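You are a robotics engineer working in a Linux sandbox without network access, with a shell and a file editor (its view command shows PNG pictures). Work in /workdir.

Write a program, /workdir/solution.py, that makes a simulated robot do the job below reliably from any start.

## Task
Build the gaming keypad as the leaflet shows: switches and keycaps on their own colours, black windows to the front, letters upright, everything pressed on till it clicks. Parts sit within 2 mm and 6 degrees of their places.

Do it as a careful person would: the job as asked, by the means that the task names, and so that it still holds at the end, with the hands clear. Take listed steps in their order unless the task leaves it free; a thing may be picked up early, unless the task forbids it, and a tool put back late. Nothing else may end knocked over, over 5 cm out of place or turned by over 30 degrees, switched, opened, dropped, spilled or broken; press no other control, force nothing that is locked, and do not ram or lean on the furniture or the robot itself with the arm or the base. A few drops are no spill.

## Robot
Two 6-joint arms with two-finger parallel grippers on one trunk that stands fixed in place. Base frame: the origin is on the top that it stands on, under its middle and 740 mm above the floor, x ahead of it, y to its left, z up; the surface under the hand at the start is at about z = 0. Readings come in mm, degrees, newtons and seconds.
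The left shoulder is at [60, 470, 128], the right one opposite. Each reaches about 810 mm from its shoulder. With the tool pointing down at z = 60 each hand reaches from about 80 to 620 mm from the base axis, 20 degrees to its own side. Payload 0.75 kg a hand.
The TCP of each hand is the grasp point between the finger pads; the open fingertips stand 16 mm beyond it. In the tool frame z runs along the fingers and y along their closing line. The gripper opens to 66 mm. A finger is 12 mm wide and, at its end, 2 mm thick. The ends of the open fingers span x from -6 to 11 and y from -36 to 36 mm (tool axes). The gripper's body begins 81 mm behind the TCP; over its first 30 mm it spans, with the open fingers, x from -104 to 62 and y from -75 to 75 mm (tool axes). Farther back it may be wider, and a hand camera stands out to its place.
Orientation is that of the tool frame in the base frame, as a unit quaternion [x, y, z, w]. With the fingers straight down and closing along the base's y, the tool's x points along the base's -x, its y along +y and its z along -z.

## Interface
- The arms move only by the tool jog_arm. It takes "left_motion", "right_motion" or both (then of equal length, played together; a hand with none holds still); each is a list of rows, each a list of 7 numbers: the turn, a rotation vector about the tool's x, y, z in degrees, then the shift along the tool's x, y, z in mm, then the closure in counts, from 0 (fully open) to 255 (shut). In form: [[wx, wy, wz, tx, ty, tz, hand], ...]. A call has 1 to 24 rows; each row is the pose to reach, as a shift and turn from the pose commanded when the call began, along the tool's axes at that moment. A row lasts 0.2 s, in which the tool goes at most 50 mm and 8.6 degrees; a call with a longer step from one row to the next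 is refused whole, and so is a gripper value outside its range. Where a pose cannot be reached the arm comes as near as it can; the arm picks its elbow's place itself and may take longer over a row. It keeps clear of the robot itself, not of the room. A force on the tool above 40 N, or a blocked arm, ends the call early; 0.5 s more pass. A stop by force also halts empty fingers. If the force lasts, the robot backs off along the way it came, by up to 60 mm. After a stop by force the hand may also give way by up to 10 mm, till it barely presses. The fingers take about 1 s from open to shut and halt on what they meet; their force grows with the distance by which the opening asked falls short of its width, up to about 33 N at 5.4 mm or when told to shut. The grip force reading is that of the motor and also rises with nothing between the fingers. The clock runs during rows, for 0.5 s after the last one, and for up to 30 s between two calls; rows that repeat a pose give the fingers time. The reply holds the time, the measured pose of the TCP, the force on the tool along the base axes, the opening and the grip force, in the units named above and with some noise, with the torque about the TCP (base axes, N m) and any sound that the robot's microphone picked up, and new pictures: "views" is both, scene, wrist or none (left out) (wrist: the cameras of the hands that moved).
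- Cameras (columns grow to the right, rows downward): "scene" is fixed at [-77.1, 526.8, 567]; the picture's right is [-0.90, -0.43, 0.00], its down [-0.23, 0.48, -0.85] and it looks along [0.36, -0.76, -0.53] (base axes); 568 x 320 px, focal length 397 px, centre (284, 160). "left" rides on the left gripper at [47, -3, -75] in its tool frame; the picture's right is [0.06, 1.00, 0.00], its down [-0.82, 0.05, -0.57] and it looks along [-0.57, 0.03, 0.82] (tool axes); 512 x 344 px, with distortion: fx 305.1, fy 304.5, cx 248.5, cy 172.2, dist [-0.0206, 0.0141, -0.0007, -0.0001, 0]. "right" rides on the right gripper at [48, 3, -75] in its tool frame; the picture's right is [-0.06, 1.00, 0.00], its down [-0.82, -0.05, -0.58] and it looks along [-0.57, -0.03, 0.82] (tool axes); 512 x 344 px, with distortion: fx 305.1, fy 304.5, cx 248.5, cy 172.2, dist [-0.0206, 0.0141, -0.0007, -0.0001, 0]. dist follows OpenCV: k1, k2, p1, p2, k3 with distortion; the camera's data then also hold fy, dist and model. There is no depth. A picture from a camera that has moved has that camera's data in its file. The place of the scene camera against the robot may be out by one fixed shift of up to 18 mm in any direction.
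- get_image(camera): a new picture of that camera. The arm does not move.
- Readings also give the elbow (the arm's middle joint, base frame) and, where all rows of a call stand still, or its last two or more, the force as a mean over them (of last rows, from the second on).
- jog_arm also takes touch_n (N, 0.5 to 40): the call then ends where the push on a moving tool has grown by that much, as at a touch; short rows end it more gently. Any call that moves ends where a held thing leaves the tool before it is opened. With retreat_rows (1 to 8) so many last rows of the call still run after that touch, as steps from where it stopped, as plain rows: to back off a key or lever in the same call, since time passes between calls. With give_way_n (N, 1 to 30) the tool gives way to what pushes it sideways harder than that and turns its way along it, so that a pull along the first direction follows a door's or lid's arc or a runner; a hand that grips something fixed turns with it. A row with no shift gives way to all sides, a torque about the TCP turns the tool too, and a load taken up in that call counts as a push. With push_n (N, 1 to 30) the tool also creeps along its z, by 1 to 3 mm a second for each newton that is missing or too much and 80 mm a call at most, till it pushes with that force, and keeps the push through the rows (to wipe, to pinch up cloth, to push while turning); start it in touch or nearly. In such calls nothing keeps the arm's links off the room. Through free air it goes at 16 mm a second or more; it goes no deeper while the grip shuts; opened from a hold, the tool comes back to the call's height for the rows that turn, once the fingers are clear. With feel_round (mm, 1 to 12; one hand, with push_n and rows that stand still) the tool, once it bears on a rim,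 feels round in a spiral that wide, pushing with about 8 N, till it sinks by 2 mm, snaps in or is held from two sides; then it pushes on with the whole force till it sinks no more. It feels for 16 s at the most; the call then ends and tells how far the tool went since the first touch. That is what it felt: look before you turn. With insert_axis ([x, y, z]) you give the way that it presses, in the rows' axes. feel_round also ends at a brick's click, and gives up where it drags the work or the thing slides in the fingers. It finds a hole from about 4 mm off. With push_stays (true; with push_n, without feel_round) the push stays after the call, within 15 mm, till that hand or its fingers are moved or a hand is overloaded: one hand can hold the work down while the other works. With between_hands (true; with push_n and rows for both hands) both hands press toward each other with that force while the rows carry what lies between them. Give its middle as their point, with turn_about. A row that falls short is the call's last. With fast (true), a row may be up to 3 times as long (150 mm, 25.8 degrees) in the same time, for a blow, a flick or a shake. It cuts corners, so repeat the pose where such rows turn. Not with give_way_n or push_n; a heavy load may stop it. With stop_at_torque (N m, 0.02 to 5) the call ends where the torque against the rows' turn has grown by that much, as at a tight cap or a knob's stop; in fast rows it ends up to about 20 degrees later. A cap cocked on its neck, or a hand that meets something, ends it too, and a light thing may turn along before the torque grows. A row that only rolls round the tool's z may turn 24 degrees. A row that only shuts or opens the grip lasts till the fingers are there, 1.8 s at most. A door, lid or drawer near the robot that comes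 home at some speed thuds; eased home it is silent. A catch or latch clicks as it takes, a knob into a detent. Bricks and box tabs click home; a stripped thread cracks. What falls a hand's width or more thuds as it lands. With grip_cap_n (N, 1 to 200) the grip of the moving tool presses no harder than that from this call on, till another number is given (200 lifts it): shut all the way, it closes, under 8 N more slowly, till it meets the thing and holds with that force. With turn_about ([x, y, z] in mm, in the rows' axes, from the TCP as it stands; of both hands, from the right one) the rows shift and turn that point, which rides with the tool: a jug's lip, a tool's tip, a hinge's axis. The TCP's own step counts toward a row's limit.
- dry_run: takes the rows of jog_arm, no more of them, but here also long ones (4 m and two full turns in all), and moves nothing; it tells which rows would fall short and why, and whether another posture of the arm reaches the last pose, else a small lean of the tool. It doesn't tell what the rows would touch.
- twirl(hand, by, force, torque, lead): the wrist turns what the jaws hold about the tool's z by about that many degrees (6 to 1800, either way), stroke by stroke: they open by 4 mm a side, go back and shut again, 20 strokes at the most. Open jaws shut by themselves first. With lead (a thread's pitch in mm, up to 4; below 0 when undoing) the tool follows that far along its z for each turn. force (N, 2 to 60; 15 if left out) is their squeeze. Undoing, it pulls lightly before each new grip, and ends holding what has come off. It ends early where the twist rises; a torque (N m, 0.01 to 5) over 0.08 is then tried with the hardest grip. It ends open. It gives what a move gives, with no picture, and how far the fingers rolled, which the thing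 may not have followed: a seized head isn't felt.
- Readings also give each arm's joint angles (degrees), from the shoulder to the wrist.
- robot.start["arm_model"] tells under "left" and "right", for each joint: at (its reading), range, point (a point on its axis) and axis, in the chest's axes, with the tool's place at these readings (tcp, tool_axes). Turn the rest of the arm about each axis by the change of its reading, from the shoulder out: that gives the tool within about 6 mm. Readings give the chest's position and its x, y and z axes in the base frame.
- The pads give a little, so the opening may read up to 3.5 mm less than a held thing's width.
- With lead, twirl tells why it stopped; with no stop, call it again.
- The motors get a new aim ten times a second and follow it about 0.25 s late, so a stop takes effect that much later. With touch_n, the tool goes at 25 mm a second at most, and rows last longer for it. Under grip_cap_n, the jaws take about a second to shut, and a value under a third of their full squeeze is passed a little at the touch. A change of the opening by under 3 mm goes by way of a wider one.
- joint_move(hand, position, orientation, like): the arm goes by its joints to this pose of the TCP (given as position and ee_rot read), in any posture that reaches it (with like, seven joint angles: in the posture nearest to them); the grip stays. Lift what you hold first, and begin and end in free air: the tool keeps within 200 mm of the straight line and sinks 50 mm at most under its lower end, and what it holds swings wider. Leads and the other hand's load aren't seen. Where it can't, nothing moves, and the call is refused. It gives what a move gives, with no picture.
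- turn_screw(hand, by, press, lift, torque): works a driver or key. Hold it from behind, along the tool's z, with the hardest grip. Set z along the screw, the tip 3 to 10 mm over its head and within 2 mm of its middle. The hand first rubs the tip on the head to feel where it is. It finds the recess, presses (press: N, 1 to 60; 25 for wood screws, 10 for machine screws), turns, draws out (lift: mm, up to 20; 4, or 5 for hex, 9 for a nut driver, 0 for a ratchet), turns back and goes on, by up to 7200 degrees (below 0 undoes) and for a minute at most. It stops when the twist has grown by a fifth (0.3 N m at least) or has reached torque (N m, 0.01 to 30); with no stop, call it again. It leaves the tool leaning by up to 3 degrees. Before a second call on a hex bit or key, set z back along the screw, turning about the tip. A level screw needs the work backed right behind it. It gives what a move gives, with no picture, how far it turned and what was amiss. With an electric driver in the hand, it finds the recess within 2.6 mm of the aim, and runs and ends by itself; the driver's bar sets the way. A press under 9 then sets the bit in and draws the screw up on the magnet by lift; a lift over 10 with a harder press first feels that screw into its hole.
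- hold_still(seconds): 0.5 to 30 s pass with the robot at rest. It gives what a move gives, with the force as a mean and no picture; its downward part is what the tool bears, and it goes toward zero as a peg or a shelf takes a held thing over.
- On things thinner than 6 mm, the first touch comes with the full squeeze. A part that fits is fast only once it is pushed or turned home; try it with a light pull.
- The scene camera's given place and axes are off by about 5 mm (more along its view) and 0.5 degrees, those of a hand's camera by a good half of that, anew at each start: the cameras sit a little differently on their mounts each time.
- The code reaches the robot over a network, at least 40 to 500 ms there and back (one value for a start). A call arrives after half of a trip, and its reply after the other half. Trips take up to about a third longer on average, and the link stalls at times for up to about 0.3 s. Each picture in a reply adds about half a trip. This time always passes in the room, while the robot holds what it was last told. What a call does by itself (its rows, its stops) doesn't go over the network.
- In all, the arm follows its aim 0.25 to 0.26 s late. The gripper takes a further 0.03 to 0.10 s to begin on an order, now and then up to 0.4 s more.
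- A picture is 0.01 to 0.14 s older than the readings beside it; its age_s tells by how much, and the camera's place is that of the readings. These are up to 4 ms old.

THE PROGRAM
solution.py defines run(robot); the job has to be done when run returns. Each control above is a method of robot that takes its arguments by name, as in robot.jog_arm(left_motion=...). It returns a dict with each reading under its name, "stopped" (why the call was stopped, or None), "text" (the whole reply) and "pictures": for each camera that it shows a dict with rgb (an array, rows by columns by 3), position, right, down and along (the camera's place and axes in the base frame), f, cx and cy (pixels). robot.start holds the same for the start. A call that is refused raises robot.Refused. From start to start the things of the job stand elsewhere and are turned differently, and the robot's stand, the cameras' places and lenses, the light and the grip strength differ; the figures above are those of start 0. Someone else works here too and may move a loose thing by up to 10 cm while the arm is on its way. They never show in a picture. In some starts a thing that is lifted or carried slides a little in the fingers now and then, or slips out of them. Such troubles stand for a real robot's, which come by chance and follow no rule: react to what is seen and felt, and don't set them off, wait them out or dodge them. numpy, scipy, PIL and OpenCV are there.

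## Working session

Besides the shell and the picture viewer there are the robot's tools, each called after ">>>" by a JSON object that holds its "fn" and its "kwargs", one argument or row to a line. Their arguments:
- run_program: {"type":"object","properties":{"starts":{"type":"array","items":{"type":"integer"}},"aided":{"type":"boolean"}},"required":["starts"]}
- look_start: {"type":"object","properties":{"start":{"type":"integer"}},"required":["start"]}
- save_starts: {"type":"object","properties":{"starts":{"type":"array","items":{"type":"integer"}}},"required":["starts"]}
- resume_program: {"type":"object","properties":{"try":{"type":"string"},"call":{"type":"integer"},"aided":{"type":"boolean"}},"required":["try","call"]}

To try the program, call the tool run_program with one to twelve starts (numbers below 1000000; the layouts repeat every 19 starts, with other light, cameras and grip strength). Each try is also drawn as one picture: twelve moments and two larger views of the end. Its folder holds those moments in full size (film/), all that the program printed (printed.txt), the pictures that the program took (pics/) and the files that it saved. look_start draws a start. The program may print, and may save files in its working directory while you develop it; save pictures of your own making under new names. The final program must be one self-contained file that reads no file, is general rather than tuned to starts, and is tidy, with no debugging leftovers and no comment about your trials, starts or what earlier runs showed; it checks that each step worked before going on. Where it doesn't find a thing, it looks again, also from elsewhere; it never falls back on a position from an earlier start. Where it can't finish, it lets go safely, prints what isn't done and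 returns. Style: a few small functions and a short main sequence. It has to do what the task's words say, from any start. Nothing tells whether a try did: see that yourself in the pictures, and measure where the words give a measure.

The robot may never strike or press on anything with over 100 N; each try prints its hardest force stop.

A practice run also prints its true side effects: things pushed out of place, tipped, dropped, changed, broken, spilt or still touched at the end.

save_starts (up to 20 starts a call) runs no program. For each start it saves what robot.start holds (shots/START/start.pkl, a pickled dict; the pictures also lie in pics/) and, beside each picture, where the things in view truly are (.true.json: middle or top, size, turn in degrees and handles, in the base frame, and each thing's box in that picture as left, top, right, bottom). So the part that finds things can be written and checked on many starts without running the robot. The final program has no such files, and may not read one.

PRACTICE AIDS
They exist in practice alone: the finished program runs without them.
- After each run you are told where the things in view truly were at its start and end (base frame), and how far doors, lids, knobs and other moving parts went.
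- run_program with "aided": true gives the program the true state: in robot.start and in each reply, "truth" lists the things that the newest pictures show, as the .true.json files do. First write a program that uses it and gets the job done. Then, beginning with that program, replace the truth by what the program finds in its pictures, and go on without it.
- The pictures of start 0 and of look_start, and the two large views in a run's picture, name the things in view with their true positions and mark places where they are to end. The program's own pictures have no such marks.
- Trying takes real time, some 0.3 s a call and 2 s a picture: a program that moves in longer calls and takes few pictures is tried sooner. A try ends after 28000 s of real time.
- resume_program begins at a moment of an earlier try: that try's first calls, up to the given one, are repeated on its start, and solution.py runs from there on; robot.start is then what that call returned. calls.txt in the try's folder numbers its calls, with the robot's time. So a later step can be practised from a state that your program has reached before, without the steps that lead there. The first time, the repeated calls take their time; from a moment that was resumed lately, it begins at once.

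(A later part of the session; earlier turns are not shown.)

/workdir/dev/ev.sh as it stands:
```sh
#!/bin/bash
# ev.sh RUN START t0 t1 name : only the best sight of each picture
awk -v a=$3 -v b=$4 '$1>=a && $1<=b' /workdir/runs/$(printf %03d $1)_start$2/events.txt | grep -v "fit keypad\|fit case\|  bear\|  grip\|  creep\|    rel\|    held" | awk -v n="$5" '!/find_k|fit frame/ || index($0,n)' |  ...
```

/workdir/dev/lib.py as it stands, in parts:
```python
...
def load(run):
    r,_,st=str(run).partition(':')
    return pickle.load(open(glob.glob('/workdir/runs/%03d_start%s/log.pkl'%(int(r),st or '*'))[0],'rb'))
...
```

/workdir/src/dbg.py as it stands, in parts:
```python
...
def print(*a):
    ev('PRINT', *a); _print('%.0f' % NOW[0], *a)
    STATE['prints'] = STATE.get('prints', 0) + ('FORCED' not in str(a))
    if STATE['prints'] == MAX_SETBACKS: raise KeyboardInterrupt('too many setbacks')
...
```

>>> {"fn": "run_program", "kwargs": {
  "starts": [233,234,235,236,237,238,239,240,241,242,243,249]
}}

```text
start 233: the program ran to its end; ended at 857 s after 417 calls; force stops 0; side effects: none; picture: runs/040_start233/film.png
truly, at the start (base frame, mm): keypad case middle [98.0, 152.0, 17.0], turned 110.0 degrees; red key switch middle [225.0, 300.0, 14.0], turned -90.0 degrees; yellow key switch middle [272.0, 277.0, 14.0], turned -90.0 degrees; green key switch middle [220.0, 192.0, 14.0], turned 96.0 degrees; blue key switch middle [272.0, 232.0, 14.0], turned -90.0 degrees; white key switch middle [225.0, 255.0, 14.0], turned -90.0 degrees; red keycap middle [272.0, -32.0, 11.0], turned -90.0 degrees; yellow keycap middle [231.0, -1.0, 11.0], turned -139.0 degrees; green keycap middle [272.0, -77.0, 11.0], turned -90.0 degrees;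 blue keycap middle [225.0, -100.0, 11.0], turned -90.0 degrees; white keycap middle [225.0, -55.0, 11.0], turned -90.0 degrees; keypad top frame middle [324.0, 100.0, 17.0], turned -90.0 degrees; volume knob middle [335.0, -45.0, 14.0], turned -33.0 degrees; small beige work board middle [280.0, 100.0, 7.0], turned -90.0 degrees; keypad leaflet middle [492.0, 99.0, 133.0], turned -88.0 degrees; red t-shirt middle [463.0, 463.0, 44.0]
truly, at the end (base frame, mm): keypad case middle [116.0, 4.0, 17.0], turned -90.0 degrees; red keycap middle [116.0, 54.0, 28.0], turned -89.0 degrees; yellow keycap middle [116.0, 34.0, 28.0], turned -91.0 degrees; green keycap middle [116.0, 15.0, 28.0], turned -89.0 degrees; blue keycap middle [116.0, -4.0, 28.0], turned -90.0 degrees; white keycap middle [116.0, -23.0, 28.0], turned -90.0 degrees; keypad top frame middle [116.0, 4.0, 20.0], turned -90.0 degrees; volume knob middle [117.0, -46.0, 32.0], turned -62.0 degrees; blue plug middle [229.0, -406.0, 6.0], turned 90.0 degrees; blue power lead middle [371.0, -426.0, 3.0]; small beige work board middle [280.0, 100.0, 7.0], turned -90.0 degrees; red t-shirt middle [463.0, 463.0, 44.0]; modular power supply middle [310.0, -605.0, 76.0], turned -90.0 degrees; yellow power lead middle [409.0, -502.0, 3.0]; keypad leaflet middle [492.0, 99.0, 133.0], turned -88.0 degrees
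857 the keypad is built
t 857 cpu 97 shots 92 calls 327

start 234: the program ran to its end; ended at 885 s after 437 calls; force stops 0; side effects: none; picture: runs/040_start234/film.png
truly, at the start (base frame, mm): keypad case middle [142.0, -139.0, 17.0], turned -83.0 degrees; red key switch middle [225.0, 309.0, 14.0], turned -89.0 degrees; yellow key switch middle [272.0, 287.0, 14.0], turned -89.0 degrees; green key switch middle [227.0, 219.0, 14.0], turned -89.0 degrees; blue key switch middle [273.0, 242.0, 14.0], turned -89.0 degrees; white key switch middle [226.0, 264.0, 14.0], turned -89.0 degrees; red keycap middle [295.0, -5.0, 11.0], turned 94.0 degrees; yellow keycap middle [231.0, -1.0, 11.0], turned -89.0 degrees; green keycap middle [279.0, -67.0, 11.0], turned -89.0 degrees; blue keycap middle [245.0, -98.0, 11.0], turned 15.0 degrees; white keycap middle [232.0, -46.0, 11.0], turned -89.0 degrees; keypad top frame middle [328.0, 111.0, 17.0], turned -89.0 degrees; volume knob middle [126.0, 146.0, 8.0], turned 140.0 degrees; keypad leaflet middle [532.0, 127.0, 133.0], turned -81.0 degrees; small beige work board middle [284.0, 110.0, 7.0], turned -89.0 degrees; blue power lead middle [371.0, -426.0, 3.0]
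truly, at the end (base frame, mm): keypad case middle [114.0, 19.0, 17.0], turned -89.0 degrees; red keycap middle [113.0, 69.0, 28.0], turned -87.0 degrees; yellow keycap middle [113.0, 50.0, 28.0], turned -89.0 degrees; green keycap middle [114.0, 31.0, 28.0], turned -89.0 degrees; blue keycap middle [114.0, 12.0, 28.0], turned -89.0 degrees; white keycap middle [115.0, -7.0, 28.0], turned -89.0 degrees; keypad top frame middle [114.0, 19.0, 20.0], turned -89.0 degrees; volume knob middle [115.0, -31.0, 32.0], turned 123.0 degrees; blue plug middle [229.0, -406.0, 6.0], turned 90.0 degrees; blue power lead middle [371.0, -426.0, 3.0]; small beige work board middle [284.0, 110.0, 7.0], turned -89.0 degrees; modular power supply middle [310.0, -605.0, 76.0], turned -90.0 degrees; red t-shirt middle [463.0, 462.0, 44.0]; yellow power lead middle [408.0, -502.0, 3.0]; keypad leaflet middle [532.0, 127.0, 133.0], turned -81.0 degrees
98 red switch: stopped in row 5 (right hand): the held thing left the tool; the commanded pose is now the measured one
885 the keypad is built
t 885 cpu 102 shots 101 calls 338

start 235: the program ran to its end; ended at 973 s after 426 calls; force stops 0; side effects: none; picture: runs/040_start235/film.png
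truly, at the start (base frame, mm): keypad case middle [93.0, 180.0, 17.0], turned 103.0 degrees; red key switch middle [215.0, 306.0, 14.0], turned -89.0 degrees; yellow key switch middle [262.0, 283.0, 14.0], turned -89.0 degrees; green key switch middle [216.0, 216.0, 14.0], turned -89.0 degrees; blue key switch middle [263.0, 238.0, 14.0], turned -89.0 degrees; white key switch middle [228.0, 253.0, 14.0], turned -145.0 degrees; red keycap middle [274.0, -34.0, 11.0], turned -117.0 degrees; yellow keycap middle [218.0, -4.0, 11.0], turned -89.0 degrees; green keycap middle [266.0, -71.0, 11.0], turned -89.0 degrees; blue keycap middle [220.0, -94.0, 11.0], turned -89.0 degrees; white keycap middle [219.0, -49.0, 11.0], turned -89.0 degrees; keypad top frame middle [316.0, 107.0, 17.0], turned -89.0 degrees; volume knob middle [316.0, 233.0, 14.0], turned 168.0 degrees; yellow power lead middle [408.0, -502.0, 3.0]; modular power supply middle [310.0, -605.0, 76.0], turned -90.0 degrees; blue power lead middle [371.0, -426.0, 3.0]
truly, at the end (base frame, mm): keypad case middle [115.0, 9.0, 17.0], turned -91.0 degrees; red keycap middle [115.0, 59.0, 28.0], turned -90.0 degrees; yellow keycap middle [115.0, 40.0, 28.0], turned -91.0 degrees; green keycap middle [115.0, 21.0, 28.0], turned -90.0 degrees; blue keycap middle [114.0, 2.0, 28.0], turned -91.0 degrees; white keycap middle [114.0, -17.0, 28.0], turned -92.0 degrees; keypad top frame middle [115.0, 9.0, 20.0], turned -91.0 degrees; volume knob middle [114.0, -41.0, 32.0], turned 168.0 degrees; blue plug middle [229.0, -406.0, 6.0], turned 90.0 degrees; blue plug middle [229.0, -446.0, 6.0], turned 90.0 degrees; yellow plug middle [229.0, -482.0, 6.0], turned 90.0 degrees; blue power lead middle [371.0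, -426.0, 3.0]; yellow plug middle [229.0, -522.0, 6.0], turned 90.0 degrees; small beige work board middle [272.0, 106.0, 7.0], turned -89.0 degrees; red t-shirt middle [463.0, 462.0, 44.0]; modular power supply middle [310.0, -605.0, 76.0], turned -90.0 degrees
truly, parts that move: small brown carton back bottom flap turns from 90 (shut) to 0 (open) degrees: 0 at the start, 0 to 0 on the way, 0 at the end
973 the keypad is built
t 973 cpu 154 shots 97 calls 331

start 236: the program ran to its end; ended at 944 s after 486 calls; force stops 0; side effects: none; picture: runs/040_start236/film.png
truly, at the start (base frame, mm): keypad case middle [89.0, 116.0, 17.0], turned 63.0 degrees; red key switch middle [239.0, 317.0, 14.0], turned -120.0 degrees; yellow key switch middle [272.0, 277.0, 14.0], turned -90.0 degrees; green key switch middle [225.0, 210.0, 14.0], turned -90.0 degrees; blue key switch middle [272.0, 232.0, 14.0], turned -90.0 degrees; white key switch middle [225.0, 255.0, 14.0], turned -90.0 degrees; red keycap middle [272.0, -32.0, 11.0], turned -90.0 degrees; yellow keycap middle [225.0, -10.0, 11.0], turned -90.0 degrees; green keycap middle [272.0, -77.0, 11.0], turned -90.0 degrees; blue keycap middle [222.0, -118.0, 11.0], turned 35.0 degrees; white keycap middle [225.0, -55.0, 11.0], turned -90.0 degrees; keypad top frame middle [324.0, 100.0, 17.0], turned -90.0 degrees; volume knob middle [191.0, 104.0, 11.0], turned -100.0 degrees; keypad leaflet middle [475.0, 22.0, 133.0], turned -89.0 degrees; small beige work board middle [280.0, 100.0, 7.0], turned -90.0 degrees; red t-shirt middle [463.0, 462.0, 44.0]
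truly, at the end (base frame, mm): keypad case middle [116.0, 4.0, 17.0], turned -90.0 degrees; red keycap middle [115.0, 54.0, 28.0], turned -89.0 degrees; yellow keycap middle [115.0, 35.0, 28.0], turned -90.0 degrees; green keycap middle [115.0, 16.0, 28.0], turned -91.0 degrees; blue keycap middle [116.0, -3.0, 28.0], turned -90.0 degrees; white keycap middle [116.0, -22.0, 28.0], turned -92.0 degrees; keypad top frame middle [116.0, 4.0, 20.0], turned -90.0 degrees; volume knob middle [116.0, -46.0, 32.0], turned -147.0 degrees; blue plug middle [229.0, -406.0, 6.0], turned 90.0 degrees; blue power lead middle [371.0, -426.0, 3.0]; small beige work board middle [280.0, 100.0, 7.0], turned -90.0 degrees; red t-shirt middle [463.0, 462.0, 44.0]; yellow power lead middle [408.0, -502.0, 3.0]; keypad leaflet middle [475.0, 22.0, 133.0], turned -89.0 degrees
104 red switch: stopped in row 10 (left hand): the held thing left the tool; the commanded pose is now the measured one
257 green switch: stopped in row 7 (left hand): the held thing left the tool; the commanded pose is now the measured one
326 green switch: the green switch is not where it was seen
944 the keypad is built
t 944 cpu 137 shots 112 calls 376

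start 237: the program ran to its end; ended at 963 s after 465 calls; force stops 0; side effects: none; picture: runs/040_start237/film.png
truly, at the start (base frame, mm): keypad case middle [88.0, 208.0, 17.0], turned -59.0 degrees; red key switch middle [223.0, 304.0, 14.0], turned -94.0 degrees; yellow key switch middle [268.0, 292.0, 14.0], turned 75.0 degrees; green key switch middle [217.0, 214.0, 14.0], turned -94.0 degrees; blue key switch middle [273.0, 214.0, 14.0], turned -130.0 degrees; white key switch middle [220.0, 259.0, 14.0], turned -94.0 degrees; red keycap middle [248.0, -31.0, 11.0], turned -94.0 degrees; yellow keycap middle [203.0, -6.0, 11.0], turned -94.0 degrees; green keycap middle [245.0, -76.0, 11.0], turned -94.0 degrees; blue keycap middle [197.0, -95.0, 11.0], turned -94.0 degrees; white keycap middle [200.0, -50.0, 11.0], turned -94.0 degrees; keypad top frame middle [309.0, 98.0, 17.0], turned -94.0 degrees; volume knob middle [191.0, -181.0, 8.0], turned -80.0 degrees; keypad leaflet middle [502.0, 23.0, 133.0], turned -84.0 degrees; red t-shirt middle [463.0, 462.0, 44.0]; small beige work board middle [265.0, 101.0, 7.0], turned -94.0 degrees
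truly, at the end (base frame, mm): keypad case middle [115.0, 7.0, 17.0], turned -93.0 degrees; green key switch middle [115.0, 19.0, 19.0], turned -93.0 degrees; red keycap middle [117.0, 57.0, 28.0], turned -92.0 degrees; yellow keycap middle [116.0, 38.0, 28.0], turned -91.0 degrees; green keycap middle [115.0, 19.0, 28.0], turned -93.0 degrees; blue keycap middle [114.0, 0.0, 28.0], turned -93.0 degrees; white keycap middle [113.0, -19.0, 28.0], turned -92.0 degrees; keypad top frame middle [115.0, 7.0, 20.0], turned -93.0 degrees; volume knob middle [112.0, -43.0, 32.0], turned -52.0 degrees; blue plug middle [229.0, -406.0, 6.0], turned 90.0 degrees; blue plug middle [229.0, -446.0, 6.0], turned 90.0 degrees; yellow plug middle [229.0, -482.0, 6.0], turned 90.0 degrees; blue power lead middle [371.0, -426.0, 3.0]; yellow plug middle [229.0, -522.0, 6.0], turned 90.0 degrees; small beige work board middle [265.0, 100.0, 7.0], turned -94.0 degrees; modular power supply middle [310.0, -605.0, 76.0], turned -90.0 degrees
78 red switch: the case is not where it was seen
112 red switch: stopped in row 8 (left hand): the held thing left the tool; the commanded pose is now the measured one
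963 the keypad is built
t 963 cpu 106 shots 104 calls 363

start 238: the program ran to its end; ended at 1058 s after 482 calls; force stops 0; side effects: none; picture: runs/040_start238/film.png
truly, at the start (base frame, mm): keypad case middle [97.0, 131.0, 17.0], turned -12.0 degrees; red key switch middle [232.0, 260.0, 14.0], turned -92.0 degrees; yellow key switch middle [278.0, 236.0, 14.0], turned -92.0 degrees; green key switch middle [229.0, 170.0, 14.0], turned -92.0 degrees; blue key switch middle [281.0, 181.0, 14.0], turned 125.0 degrees; white key switch middle [238.0, 210.0, 14.0], turned -175.0 degrees; red keycap middle [269.0, -73.0, 11.0], turned -92.0 degrees; yellow keycap middle [223.0, -50.0, 11.0], turned -92.0 degrees; green keycap middle [267.0, -118.0, 11.0], turned -92.0 degrees; blue keycap middle [210.0, -128.0, 11.0], turned 101.0 degrees; white keycap middle [221.0, -95.0, 11.0], turned -92.0 degrees; keypad top frame middle [325.0, 57.0, 17.0], turned -92.0 degrees; volume knob middle [368.0, -64.0, 10.0], turned 87.0 degrees; keypad leaflet middle [520.0, 47.0, 133.0], turned -88.0 degrees; small beige work board middle [281.0, 58.0, 7.0], turned -92.0 degrees; red t-shirt middle [463.0, 412.0, 44.0]
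truly, at the end (base frame, mm): keypad case middle [114.0, -4.0, 17.0], turned -92.0 degrees; red keycap middle [116.0, 46.0, 28.0], turned -94.0 degrees; yellow keycap middle [116.0, 27.0, 28.0], turned -93.0 degrees; green keycap middle [115.0, 8.0, 28.0], turned -93.0 degrees; blue keycap middle [114.0, -11.0, 28.0], turned -93.0 degrees; white keycap middle [113.0, -30.0, 28.0], turned -93.0 degrees; keypad top frame middle [114.0, -4.0, 20.0], turned -92.0 degrees; volume knob middle [112.0, -54.0, 32.0], turned -157.0 degrees; blue plug middle [229.0, -456.0, 6.0], turned 90.0 degrees; blue plug middle [229.0, -496.0, 6.0], turned 90.0 degrees; blue power lead middle [371.0, -476.0, 3.0]; red t-shirt middle [463.0, 412.0, 44.0]; small beige work board middle [281.0, 58.0, 7.0], turned -92.0 degrees; keypad leaflet middle [520.0, 47.0, 133.0], turned -88.0 degrees
1058 the keypad is built
t 1058 cpu 140 shots 109 calls 375

start 239: the program ran to its end; ended at 778 s after 399 calls; force stops 0; side effects: none; picture: runs/040_start239/film.png
truly, at the start (base frame, mm): keypad case middle [65.0, 211.0, 17.0], turned 86.0 degrees; red key switch middle [154.0, 295.0, 14.0], turned -90.0 degrees; yellow key switch middle [201.0, 272.0, 14.0], turned -90.0 degrees; green key switch middle [141.0, 186.0, 14.0], turned -48.0 degrees; blue key switch middle [201.0, 227.0, 14.0], turned -90.0 degrees; white key switch middle [154.0, 250.0, 14.0], turned -90.0 degrees; red keycap middle [200.0, -37.0, 11.0], turned -90.0 degrees; yellow keycap middle [153.0, -15.0, 11.0], turned -90.0 degrees; green keycap middle [200.0, -82.0, 11.0], turned -90.0 degrees; blue keycap middle [153.0, -105.0, 11.0], turned -90.0 degrees; white keycap middle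 [153.0, -60.0, 11.0], turned -90.0 degrees; keypad top frame middle [253.0, 94.0, 17.0], turned -90.0 degrees; keypad leaflet middle [446.0, 77.0, 133.0], turned -78.0 degrees; small beige work board middle [209.0, 95.0, 7.0], turned -90.0 degrees; red t-shirt middle [413.0, 463.0, 44.0]
truly, at the end (base frame, mm): keypad case middle [148.0, 86.0, 23.0], turned -90.0 degrees; green key switch middle [148.0, 98.0, 25.0], turned -90.0 degrees; red keycap middle [148.0, 136.0, 34.0], turned -90.0 degrees; yellow keycap middle [148.0, 117.0, 34.0], turned -88.0 degrees; green keycap middle [148.0, 98.0, 34.0], turned -90.0 degrees; blue keycap middle [148.0, 79.0, 34.0], turned -91.0 degrees; white keycap middle [149.0, 60.0, 34.0], turned -91.0 degrees; keypad top frame middle [148.0, 86.0, 26.0], turned -90.0 degrees; volume knob middle [149.0, 36.0, 38.0], turned 11.0 degrees; blue plug middle [179.0, -406.0, 6.0], turned 90.0 degrees; blue plug middle [179.0, -446.0, 6.0], turned 90.0 degrees; blue power lead middle [321.0, -426.0, 3.0]; yellow plug middle [179.0, -482.0, 6.0], turned 90.0 degrees; red t-shirt middle [413.0, 463.0, 44.0]; yellow plug middle [179.0, -522.0, 6.0], turned 90.0 degrees; yellow power lead middle [359.0, -502.0, 3.0]
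778 the keypad is built
t 778 cpu 107 shots 88 calls 313

start 240: the program ran to its end; ended at 897 s after 448 calls; force stops 0; side effects: none; picture: runs/040_start240/film.png
truly, at the start (base frame, mm): keypad case middle [125.0, 224.0, 17.0], turned -110.0 degrees; red key switch middle [214.0, 204.0, 14.0], turned -89.0 degrees; yellow key switch middle [277.0, 173.0, 14.0], turned 28.0 degrees; green key switch middle [215.0, 114.0, 14.0], turned -89.0 degrees; blue key switch middle [262.0, 137.0, 14.0], turned -89.0 degrees; white key switch middle [215.0, 159.0, 14.0], turned -89.0 degrees; red keycap middle [265.0, -127.0, 11.0], turned -89.0 degrees; yellow keycap middle [218.0, -106.0, 11.0], turned -89.0 degrees; green keycap middle [285.0, -191.0, 11.0], turned -140.0 degrees; blue keycap middle [219.0, -196.0, 11.0], turned -89.0 degrees; white keycap middle [219.0, -151.0, 11.0], turned -89.0 degrees; keypad top frame middle [316.0, 5.0, 17.0], turned -89.0 degrees; volume knob middle [118.0, -46.0, 8.0], turned -128.0 degrees; small beige work board middle [272.0, 5.0, 7.0], turned -89.0 degrees; keypad leaflet middle [494.0, -46.0, 133.0], turned -88.0 degrees; red t-shirt middle [463.0, 363.0, 44.0]
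truly, at the end (base frame, mm): keypad case middle [213.0, 0.0, 23.0], turned -88.0 degrees; white key switch middle [214.0, -26.0, 25.0], turned -89.0 degrees; red keycap middle [211.0, 50.0, 34.0], turned -89.0 degrees; yellow keycap middle [212.0, 31.0, 34.0], turned -89.0 degrees; green keycap middle [212.0, 12.0, 34.0], turned -88.0 degrees; blue keycap middle [213.0, -7.0, 34.0], turned -88.0 degrees; white keycap middle [214.0, -26.0, 34.0], turned -89.0 degrees; keypad top frame middle [213.0, 0.0, 26.0], turned -88.0 degrees; volume knob middle [214.0, -50.0, 38.0], turned -129.0 degrees; blue plug middle [229.0, -506.0, 6.0], turned 90.0 degrees; red t-shirt middle [463.0, 363.0, 44.0]; blue plug middle [229.0, -546.0, 6.0], turned 90.0 degrees; blue power lead middle [371.0, -526.0, 3.0]; yellow plug middle [229.0, -582.0, 6.0], turned 90.0 degrees; yellow plug middle [229.0, -622.0, 6.0], turned 90.0 degrees; yellow power lead middle [409.0, -602.0, 3.0]
353 white switch: stopped in row 15 (left hand): the held thing left the tool; the commanded pose is now the measured one
388 white switch: the fingers closed to 2.9 mm and do not hold the white switch
897 the keypad is built
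t 897 cpu 139 shots 103 calls 347

start 241: the program ran to its end; ended at 1048 s after 465 calls; force stops 0; side effects: none; picture: runs/040_start241/film.png
truly, at the start (base frame, mm): keypad case middle [74.0, 116.0, 17.0], turned 101.0 degrees; red key switch middle [183.0, 341.0, 14.0], turned -90.0 degrees; yellow key switch middle [230.0, 318.0, 14.0], turned -90.0 degrees; green key switch middle [183.0, 251.0, 14.0], turned -90.0 degrees; blue key switch middle [230.0, 273.0, 14.0], turned -90.0 degrees; white key switch middle [183.0, 296.0, 14.0], turned -90.0 degrees; red keycap middle [244.0, 13.0, 11.0], turned 24.0 degrees; yellow keycap middle [183.0, 31.0, 11.0], turned -90.0 degrees; green keycap middle [230.0, -36.0, 11.0], turned -90.0 degrees; blue keycap middle [183.0, -59.0, 11.0], turned -90.0 degrees; white keycap middle [183.0, -14.0, 11.0], turned -90.0 degrees; keypad top frame middle [282.0, 141.0, 17.0], turned -90.0 degrees; volume knob middle [250.0, -78.0, 14.0], turned -100.0 degrees; modular power supply middle [260.0, -555.0, 76.0], turned -90.0 degrees; yellow power lead middle [358.0, -452.0, 3.0]; blue power lead middle [321.0, -376.0, 3.0]
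truly, at the end (base frame, mm): keypad case middle [115.0, 1.0, 17.0], turned -90.0 degrees; green key switch middle [115.0, 13.0, 19.0], turned -91.0 degrees; red keycap middle [115.0, 51.0, 28.0], turned -91.0 degrees; yellow keycap middle [115.0, 32.0, 28.0], turned -90.0 degrees; green keycap middle [115.0, 13.0, 28.0], turned -90.0 degrees; blue keycap middle [115.0, -6.0, 28.0], turned -90.0 degrees; white keycap middle [115.0, -25.0, 28.0], turned -93.0 degrees; keypad top frame middle [115.0, 1.0, 20.0], turned -90.0 degrees; volume knob middle [115.0, -49.0, 32.0], turned -112.0 degrees; blue plug middle [179.0, -356.0, 6.0], turned 90.0 degrees; blue plug middle [179.0, -396.0, 6.0], turned 90.0 degrees; blue power lead middle [321.0, -376.0, 3.0]; yellow plug middle [179.0, -432.0, 6.0], turned 90.0 degrees; yellow plug middle [179.0, -472.0, 6.0], turned 90.0 degrees; modular power supply middle [260.0, -555.0, 76.0], turned -90.0 degrees; small beige work board middle [263.0, 150.0, 7.0], turned -87.0 degrees
89 red switch: the case is not where it was seen
123 red switch: the left arm cannot get there
156 red switch: the left arm cannot get there
161 clearing the hand: stopped in row 9 (left hand): the arm was blocked; the commanded pose is now the measured one
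166 clearing the hand: stopped in row 9 (left hand): the arm was blocked; the commanded pose is now the measured one
213 red switch: the case is not where it was
387 green switch: it has slipped out of the fingers
388 clearing the hand: stopped in row 1 (left hand): the held thing left the tool; the commanded pose is now the measured one
1048 the keypad is built
t 1048 cpu 131 shots 103 calls 364

start 242: the program ran to its end; ended at 711 s after 383 calls; force stops 0; side effects: none; picture: runs/040_start242/film.png
truly, at the start (base frame, mm): keypad case middle [136.0, 19.0, 21.0], turned 94.0 degrees; red key switch middle [175.0, 200.0, 14.0], turned -90.0 degrees; yellow key switch middle [222.0, 177.0, 14.0], turned -90.0 degrees; green key switch middle [175.0, 110.0, 14.0], turned -90.0 degrees; blue key switch middle [222.0, 132.0, 14.0], turned -90.0 degrees; white key switch middle [175.0, 155.0, 14.0], turned -90.0 degrees; red keycap middle [222.0, -132.0, 11.0], turned -90.0 degrees; yellow keycap middle [175.0, -110.0, 11.0], turned -90.0 degrees; green keycap middle [222.0, -177.0, 11.0], turned -90.0 degrees; blue keycap middle [175.0, -200.0, 11.0], turned -90.0 degrees; white keycap middle [175.0, -155.0, 11.0], turned -90.0 degrees; keypad top frame middle [274.0, 0.0, 17.0], turned -90.0 degrees; volume knob middle [210.0, 22.0, 14.0], turned 119.0 degrees; keypad leaflet middle [435.0, 6.0, 133.0], turned -89.0 degrees; small beige work board middle [230.0, 0.0, 7.0], turned -90.0 degrees; red t-shirt middle [413.0, 362.0, 44.0]
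truly, at the end (base frame, mm): keypad case middle [115.0, -12.0, 17.0], turned -90.0 degrees; green key switch middle [115.0, 0.0, 19.0], turned -90.0 degrees; blue key switch middle [115.0, -19.0, 19.0], turned -92.0 degrees; white key switch middle [115.0, -38.0, 19.0], turned -91.0 degrees; red keycap middle [116.0, 38.0, 28.0], turned -91.0 degrees; yellow keycap middle [115.0, 19.0, 28.0], turned -90.0 degrees; green keycap middle [115.0, 0.0, 28.0], turned -91.0 degrees; blue keycap middle [115.0, -19.0, 28.0], turned -90.0 degrees; white keycap middle [115.0, -38.0, 28.0], turned -92.0 degrees; keypad top frame middle [115.0, -12.0, 20.0], turned -91.0 degrees; volume knob middle [115.0, -62.0, 32.0], turned 119.0 degrees; red t-shirt middle [413.0, 362.0, 44.0]; blue plug middle [179.0, -506.0, 6.0], turned 90.0 degrees; blue plug middle [179.0, -546.0, 6.0], turned 90.0 degrees; blue power lead middle [321.0, -526.0, 3.0]; yellow plug middle [179.0, -582.0, 6.0], turned 90.0 degrees
711 the keypad is built
t 711 cpu 108 shots 88 calls 297

start 243: the program ran to its end; ended at 815 s after 393 calls; force stops 0; side effects: none; picture: runs/040_start243/film.png
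truly, at the start (base frame, mm): keypad case middle [169.0, 33.0, 22.0], turned -133.0 degrees; red key switch middle [175.0, 250.0, 14.0], turned -90.0 degrees; yellow key switch middle [222.0, 227.0, 14.0], turned -90.0 degrees; green key switch middle [175.0, 160.0, 14.0], turned -90.0 degrees; blue key switch middle [241.0, 179.0, 14.0], turned 74.0 degrees; white key switch middle [175.0, 205.0, 14.0], turned -90.0 degrees; red keycap middle [241.0, -70.0, 11.0], turned -62.0 degrees; yellow keycap middle [175.0, -60.0, 11.0], turned -90.0 degrees; green keycap middle [222.0, -127.0, 11.0], turned -90.0 degrees; blue keycap middle [175.0, -150.0, 11.0], turned -90.0 degrees; white keycap middle [175.0, -105.0, 11.0], turned -90.0 degrees; keypad top frame middle [274.0, 50.0, 17.0], turned -90.0 degrees; volume knob middle [138.0, -201.0, 8.0], turned -39.0 degrees; keypad leaflet middle [470.0, 44.0, 133.0], turned -84.0 degrees; small beige work board middle [230.0, 50.0, 7.0], turned -90.0 degrees; blue power lead middle [321.0, -476.0, 3.0]
truly, at the end (base frame, mm): keypad case middle [109.0, -9.0, 17.0], turned -90.0 degrees; green key switch middle [109.0, 3.0, 19.0], turned -90.0 degrees; red keycap middle [109.0, 41.0, 28.0], turned -91.0 degrees; yellow keycap middle [109.0, 22.0, 28.0], turned -92.0 degrees; green keycap middle [109.0, 3.0, 28.0], turned -91.0 degrees; blue keycap middle [109.0, -16.0, 28.0], turned -90.0 degrees; white keycap middle [109.0, -35.0, 28.0], turned -91.0 degrees; keypad top frame middle [109.0, -9.0, 20.0], turned -90.0 degrees; volume knob middle [109.0, -59.0, 32.0], turned -26.0 degrees; blue plug middle [179.0, -456.0, 6.0], turned 90.0 degrees; red t-shirt middle [413.0, 413.0, 44.0]; blue plug middle [179.0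, -496.0, 6.0], turned 90.0 degrees; blue power lead middle [321.0, -476.0, 3.0]; yellow plug middle [179.0, -532.0, 6.0], turned 90.0 degrees; yellow power lead middle [359.0, -552.0, 3.0]; small beige work board middle [230.0, 50.0, 7.0], turned -90.0 degrees
287 blue switch: stopped in row 5 (left hand): the held thing left the tool; the commanded pose is now the measured one
815 the keypad is built
t 815 cpu 149 shots 94 calls 301

start 249: the program ran to its end; ended at 949 s after 413 calls; force stops 0; side effects: none; picture: runs/040_start249/film.png
truly, at the start (base frame, mm): keypad case middle [91.0, 217.0, 17.0], turned -45.0 degrees; red key switch middle [225.0, 300.0, 14.0], turned -90.0 degrees; yellow key switch middle [272.0, 277.0, 14.0], turned -90.0 degrees; green key switch middle [241.0, 215.0, 14.0], turned 9.0 degrees; blue key switch middle [272.0, 232.0, 14.0], turned -90.0 degrees; white key switch middle [225.0, 255.0, 14.0], turned -90.0 degrees; red keycap middle [285.0, -42.0, 11.0], turned 16.0 degrees; yellow keycap middle [225.0, -10.0, 11.0], turned -90.0 degrees; green keycap middle [291.0, -92.0, 11.0], turned -148.0 degrees; blue keycap middle [225.0, -100.0, 11.0], turned -90.0 degrees; white keycap middle [225.0, -55.0, 11.0], turned -90.0 degrees; keypad top frame middle [324.0, 100.0, 17.0], turned -90.0 degrees; volume knob middle [366.0, -35.0, 11.0], turned -120.0 degrees; yellow power lead middle [408.0, -502.0, 3.0]; blue power lead middle [371.0, -426.0, 3.0]; modular power supply middle [310.0, -605.0, 76.0], turned -90.0 degrees
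truly, at the end (base frame, mm): keypad case middle [119.0, -5.0, 17.0], turned -90.0 degrees; green key switch middle [119.0, 7.0, 19.0], turned -92.0 degrees; red keycap middle [119.0, 45.0, 28.0], turned -90.0 degrees; yellow keycap middle [119.0, 26.0, 28.0], turned -91.0 degrees; green keycap middle [119.0, 7.0, 28.0], turned -89.0 degrees; blue keycap middle [119.0, -12.0, 28.0], turned -91.0 degrees; white keycap middle [119.0, -31.0, 28.0], turned -92.0 degrees; keypad top frame middle [119.0, -5.0, 20.0], turned -90.0 degrees; volume knob middle [119.0, -55.0, 32.0], turned 131.0 degrees; blue plug middle [229.0, -406.0, 6.0], turned 90.0 degrees; blue plug middle [229.0, -446.0, 6.0], turned 90.0 degrees; yellow plug middle [229.0, -482.0, 6.0], turned 90.0 degrees; blue power lead middle [371.0, -426.0, 3.0]; yellow plug middle [229.0, -522.0, 6.0], turned 90.0 degrees; small beige work board middle [280.0, 100.0, 7.0], turned -90.0 degrees; red t-shirt middle [463.0, 462.0, 44.0]
949 the keypad is built
t 949 cpu 133 shots 93 calls 322
```

```bash
cd /workdir; dev/ev.sh 40 241 40 260 "case" | cut -c1-200 | head -60; grep "^ *[0-9.]* board\|^ *[0-9.]*     case" runs/040_start241/events.txt | head -3
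```

```text
 41 #6 right [289 -201 191 y-180 t0] w 66.1
 44 #7 right [293 -10 188 y179 t1] w 66.1
 44 board [234 143 0 y-89 t0] [array([-0.4, -0.1, -0.2, -0.2, 2. , -0]), array([-0.6, -0.5, 0.1, 2.6, 1.1,
 44 frame [278 142 15 y-89 t1] 1.05
 44 yellow switch [225 319 13 y-89 t5] 1.01
 44 white switch [178 297 13 y-88 t2] 1.09
 44 red switch [178 343 11 y-88 t2] 1.05
 44 green switch [179 252 12 y-89 t6] 1.00
 44 blue switch [224 275 10 y-90 t6] 1.03
 44 blue cap [179 -57 6 y-88 t1] 1.25
 44 white cap [179 -13 6 y-90 t3] 1.15
 44 green cap [226 -34 6 y-89 t1] 1.26
 44 knob [247 -77 8 y1 t2] 1.31
 44 case [68 118 14 y100 t0] 1.50
 44 yellow cap [180 32 7 y-89 t2] 1.14
 44 red cap [240 15 6 y24 t1] 1.31
 44 ===== red switch
 44 grasp case left [67 126 19 y100 t25] cost 91 open 65
 89 #8 left [66 152 65 y100 t24] w 66.0
 89 PRINT red switch: the case is not where it was seen
 103 #9 left [8 116 148 y0 t0] w 66.0
 103 grasp case left [66 70 22 y105 t30] cost 148 open 65
 117 #10 left [63 97 69 y105 t30] w 66.0
 117 grasp case left [67 68 21 y105 t25] cost 70 open 54
 123 ! out of reach, approached as far as the arm can: row 10 (row 10: the arm would meet the robot's body; short by 6 mm
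 123 PRINT red switch: the left arm cannot get there
 125 grasp case left [63 82 21 y105 t25] cost 207 open 65
 129 #11 left [57 102 70 y105 t26] w 65.9
 129 grasp case left [63 83 21 y105 t26] cost 97 open 65
 137 ! out of reach, approached as far as the arm can: row 10 (row 10: the arm would meet the robot's body; short by 3 mm
 141 #12 left [64 83 22 y105 t25] w 65.9
 144 #13 left [63 83 22 y105 t25] w 47.9
 147 took [35 -0. -1 -0 24 0]
 147 shelf case [115 10 16 y-89 t0]
 155 ! out of reach, approached as far as the arm can: row 5 (row 5: joint 5 at its end (1 is at the shoulder); short by 2.
 155 PRINT red switch: the left arm cannot get there
 157 shelf case [115 30 16 y-89 t0]
 161 ! left stopped in row 9 (left hand): the arm was blocked; the commanded pose is now the measured one None
 161 PRINT clearing the hand: stopped in row 9 (left hand): the arm was blocked; the commanded pose is now the measured one
 162 shelf case [115 30 16 y-89 t0]
 166 ! left stopped in row 9 (left hand): the arm was blocked; the commanded pose is now the measured one None
 166 PRINT clearing the hand: stopped in row 9 (left hand): the arm was blocked; the commanded pose is now the measured one
 168 shelf case [115 30 16 y-89 t0]
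 179 grasp red switch left [178 340 30 y-88 t0] cost 47 open 33
 186 #14 left [178 337 64 y-89 t2] w 66.2
 186 grasp red switch left [192 343 29 y-86 t0] cost -149 open 33
 198 felt True floor 6 calls 4 tips 7 [-1.7, -0.5, 8]
 198 #15 left [192 344 23 y-85 t0] w 33.0
 198 fit red switch [192 346 11 y-85 t0] 0.65/243 [-0. -0 0. 0. -0. 1. ]
 202 best_spin red switch [192 347 11 y-85 t2] 1.02 0.69
 205 #16 left [192 345 30 y-84 t0] w 14.2
 205 fit red switch [192 346 11 y-84 t0] 0.61/197 [ 0 -0 -0. -0. -0. 0]
 207 took [-2 -0 0 -0. 0 -0]
 212 #17 left [114 78 65 y-90 t0] w 14.2
 212 fit red switch [114 79 46 y-88 t0] 0.54/196 [ 0 0 -0. 0. 0. 1]
 212 PRINT red switch: the case is not where it was
 221 #18 left [173 26 141 y179 t0] w 14.2
 221 shelf red switch [120 130 4 y-89 t0]
 238 grasp red switch left [121 127 23 y-89 t0] cost -1 open 33
 240 #19 left [121 130 50 y-89 t1] w 65.7
  44.9 board [234.7 143.0 0.0 y-89.7 t0.0] [array([-0.4, -0.1, -0.2, -0.2,  2. , -0.5]), array([-0.6, -0.5,  0.1,  2.6,  1.1,  0.5])]
  44.9     case [68.6 118.8 14.1 y100.8 t0.5] 1.50
```

View /workdir/runs/040_start241/film.png

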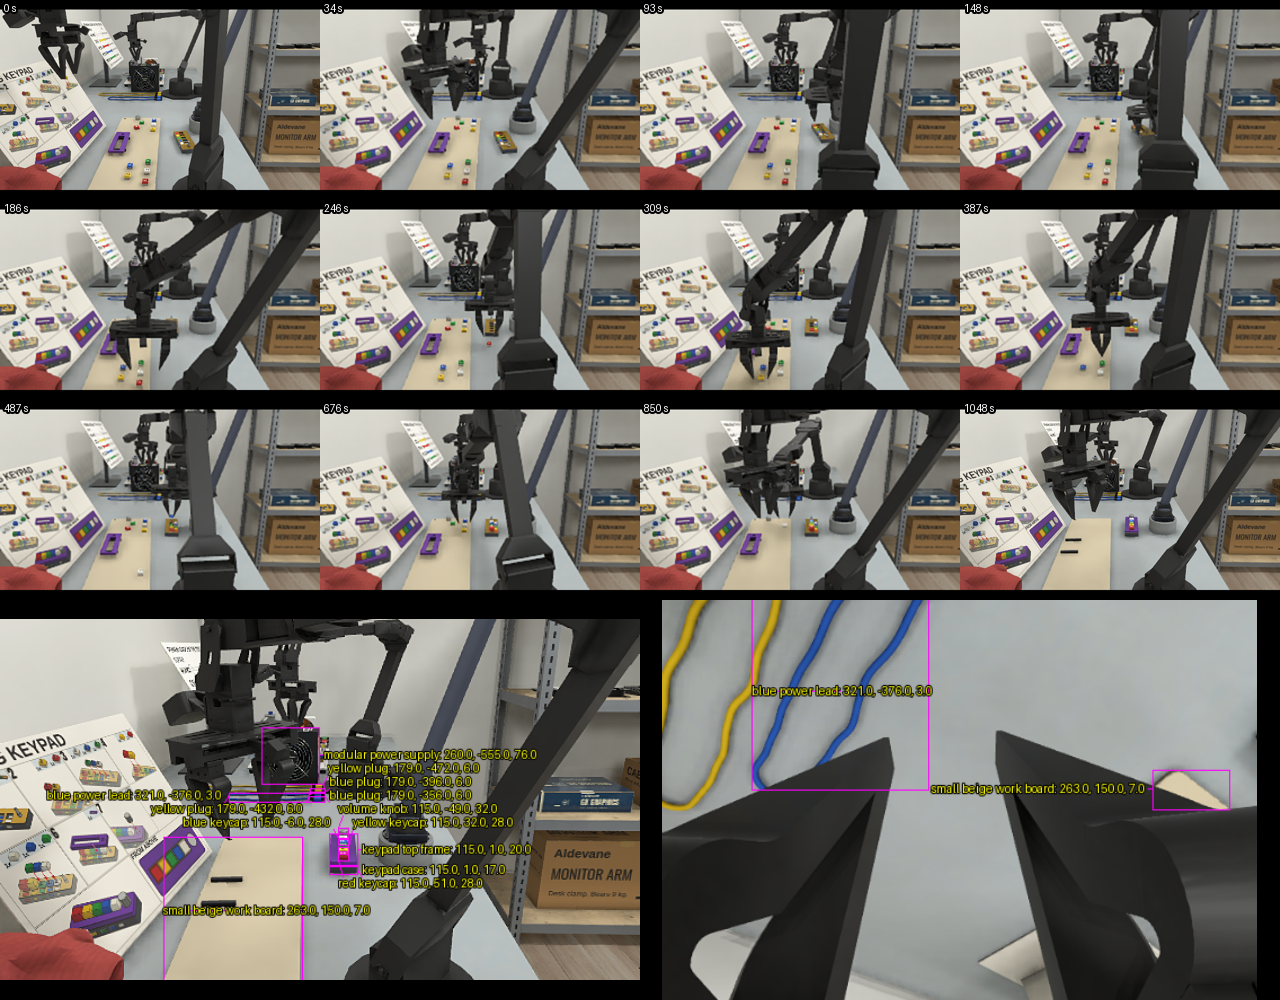

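```bash
cd /workdir; python3 - <<'E'
import pickle, numpy as np
np.set_printoptions(precision=1, suppress=True, linewidth=200)
L=pickle.load(open('runs/040_start241/log.pkl','rb'))
for e in L['log']:
    r=e['r']; s=e['side']
    if 143<r['t']<181: print(r['t'], r[s+'_position'], np.delete(r[s+'_joint angles'],2), 'aim', e.get('aim'), r[s+'_wrist_force'], (r.get('stopped') or '')[:40])
print(L['start']['arm_model']['left']['range'])
E
grep "out of reach" runs/040_start241/events.txt | cut -c1-220
```

```text
144.8 [57.6, 79.1, 23.0] [  94.5    7.2  129.   -24.6   19.7 -139. ] aim [  94.5    6.7  129.3  -24.5   19.1 -139.2] [-0.5, 2.1, 0.5] 
147.4 [58.7, 87.6, 37.4] [  94.4    4.4  128.4  -19.6   24.9 -144.4] aim [  94.6    2.6  127.5  -19.5   24.7 -144.6] [-0.5, -0.1, -8.3] 
153.9 [137.5, -41.3, 95.2] [ 82.8  48.   41.2  -3.7 104.1 -39.9] aim None [-5.6, 0.5, 11.6] 
155.9 [145.9, -35.7, 71.9] [ 81.1  64.4  15.7  -2.4 123.2  -9. ] aim [ 85.2  56.1  37.2  -1.2 107.6  -4.8] [1.7, -6.9, 11.6] 
157.6 [145.8, -33.4, 71.2] [ 81.1  62.6  19.6  -2.4 121.6  -9.1] aim [ 81.3  61.6  20.2  -2.  121.3 -10.1] [1.1, -10.8, 14.2] 
161.1 [134.6, -29.0, 58.2] [ 82.5  63.8  20.5  -3.1 122.3  -5.8] aim None [-0.6, 6.1, -7.0] stopped in row 9 (left hand): the arm wa
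162.9 [137.7, -34.2, 67.5] [ 82.4  62.   21.5  -3.4 120.4  -6.9] aim [ 82.7  60.3  20.   -3.3 121.3  -7.4] [-0.3, -0.2, -8.7] 
166.4 [108.0, -37.1, 74.2] [ 85.2  61.5  21.1  -1.9 121.1  -6.3] aim None [-0.8, 6.5, -7.4] stopped in row 9 (left hand): the arm wa
168.1 [108.5, -35.5, 72.8] [ 85.2  61.7  21.3  -2.1 121.3  -7.3] aim [ 85.4  62.   20.   -2.  122.3  -7.6] [0.0, 3.6, -7.0] 
171.0 [108.2, -17.1, 28.7] [ 84.9  51.   50.   -1.4 101.3  -5.3] aim [ 84.8  49.2  50.6  -1.2 101.1  -4.7] [1.5, -8.1, -7.3] 
174.5 [108.1, -16.6, 24.2] [85.  50.4 51.8 -1.6 99.4 -4.9] aim [84.7 51.6 52.3 -1.9 98.6 -4.4] [-1.7, 2.2, 6.4] 
176.0 [108.1, -16.6, 24.3] [85.  50.4 51.8 -1.6 99.3 -4.9] aim [85.1 49.6 52.  -1.3 99.3 -5.3] [-0.6, -1.3, -5.7] 
177.3 [108.0, -16.4, 24.6] [85.  50.3 51.8 -1.6 99.4 -5. ] aim [85.1 49.6 52.  -1.3 99.3 -5.3] [0.5, -1.9, -1.9] 
179.2 [108.5, -27.2, 60.7] [ 85.   51.6  42.5  -1.5 107.   -6. ] aim [ 85.4  52.9  41.5  -1.4 107.5  -6.1] [-0.4, 6.9, -0.3] 
[[-175.0, 175.0], [-104.0, 70.0], [0.0, 0.0], [2.0, 178.0], [-175.0, 175.0], [-105.0, 126.0], [-175.0, 175.0]]
 123.1 ! out of reach, approached as far as the arm can: row 10 (row 10: the arm would meet the robot's body; short by 6.0 mm and 0.0 degrees)
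 137.8 ! out of reach, approached as far as the arm can: row 10 (row 10: the arm would meet the robot's body; short by 3.0 mm and 0.0 degrees)
 155.9 ! out of reach, approached as far as the arm can: row 5 (row 5: joint 5 at its end (1 is at the shoulder); short by 2.0 mm and 3.0 degrees)
```

```bash
cd /workdir; grep -A6 "#8 call\|#9 call" runs/040_start241/events.txt | cut -c1-140; grep -B2 -A6 "#8 call" runs/040_start237/events.txt | cut -c1-140;  grep -A4 "#9 call" runs/040_start237/events.txt | cut -c1-140; python3 - <<'E'
import pickle, numpy as np, cv2
ims=[]
for st,ks in ((241,(8,9)),(237,(8,9))):
    D=pickle.load(open(f'runs/040_start{st}/log.pkl','rb'))
    ims.append(np.hstack([D['shots'][k]['shot'][0]['rgb'] for k in ks]))
cv2.imwrite('my/m.png',np.vstack(ims)[...,::-1])
E
```

```text
  89.3 #8 call 25 left [66.5 152.0 65.9 y100.4 t24.6] w 66.0
  89.3     fit case [21.3 75.8 18.1 y15.4 t2.6] 0.29/417 
  89.3 PRINT red switch: the case is not where it was seen
 103.6 #9 call 29 left [8.8 116.1 148.1 y0.1 t0.9] w 66.0
 103.6     fit frame [278.2 141.0 16.5 y-89.9 t0.6] 0.87/401 
 103.6     fit case [73.2 47.0 17.7 y105.5 t0.7] 0.81/731 
 103.6 grasp case left [66.9 70.0 22.2 y105.6 t30.0] cost 148 open 65
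 117.5 #10 call 32 left [63.6 97.5 69.1 y105.2 t30.3] w 66.0
 117.5     fit case [73.4 46.0 17.0 y105.3 t0.9] 0.81/437 
 117.5 grasp case left [67.3 68.2 21.7 y105.2 t25.8] cost 70 open 54
  40.2 ===== red switch
  40.2 grasp case left [85.8 207.7 21.6 y-58.8 t1.0] cost 8 open 65
  78.0 #8 call 24 left [89.0 210.3 77.0 y-58.4 t0.9] w 66.0
  78.0     fit frame [308.7 100.3 15.3 y-93.6 t0.5] 0.88/108 
  78.0     fit case [21.2 205.7 16.7 y-148.4 t0.9] 0.26/227 
  78.0     find_key white switch [215.5 259.6 13.7 y-92.8 t1.2] trust 1.00 score 0.85
  78.0 PRINT red switch: the case is not where it was seen
  84.9 #9 call 27 left [25.2 212.6 142.9 y-0.5 t1.0] w 66.0
  84.9     fit frame [306.9 97.8 17.0 y-93.6 t0.5] 0.87/341 
  84.9 #9 call 27 left [25.2 212.6 142.9 y-0.5 t1.0] w 66.0
  84.9     fit frame [306.9 97.8 17.0 y-93.6 t0.5] 0.87/341 
  84.9     fit case [24.7 276.5 17.1 y-58.4 t1.5] 0.87/823 
  84.9 grasp case left [26.4 274.0 24.6 y-58.4 t1.5] cost 11 open 65
  89.5 #10 call 29 left [27.4 275.5 79.1 y-58.5 t0.9] w 66.0
```

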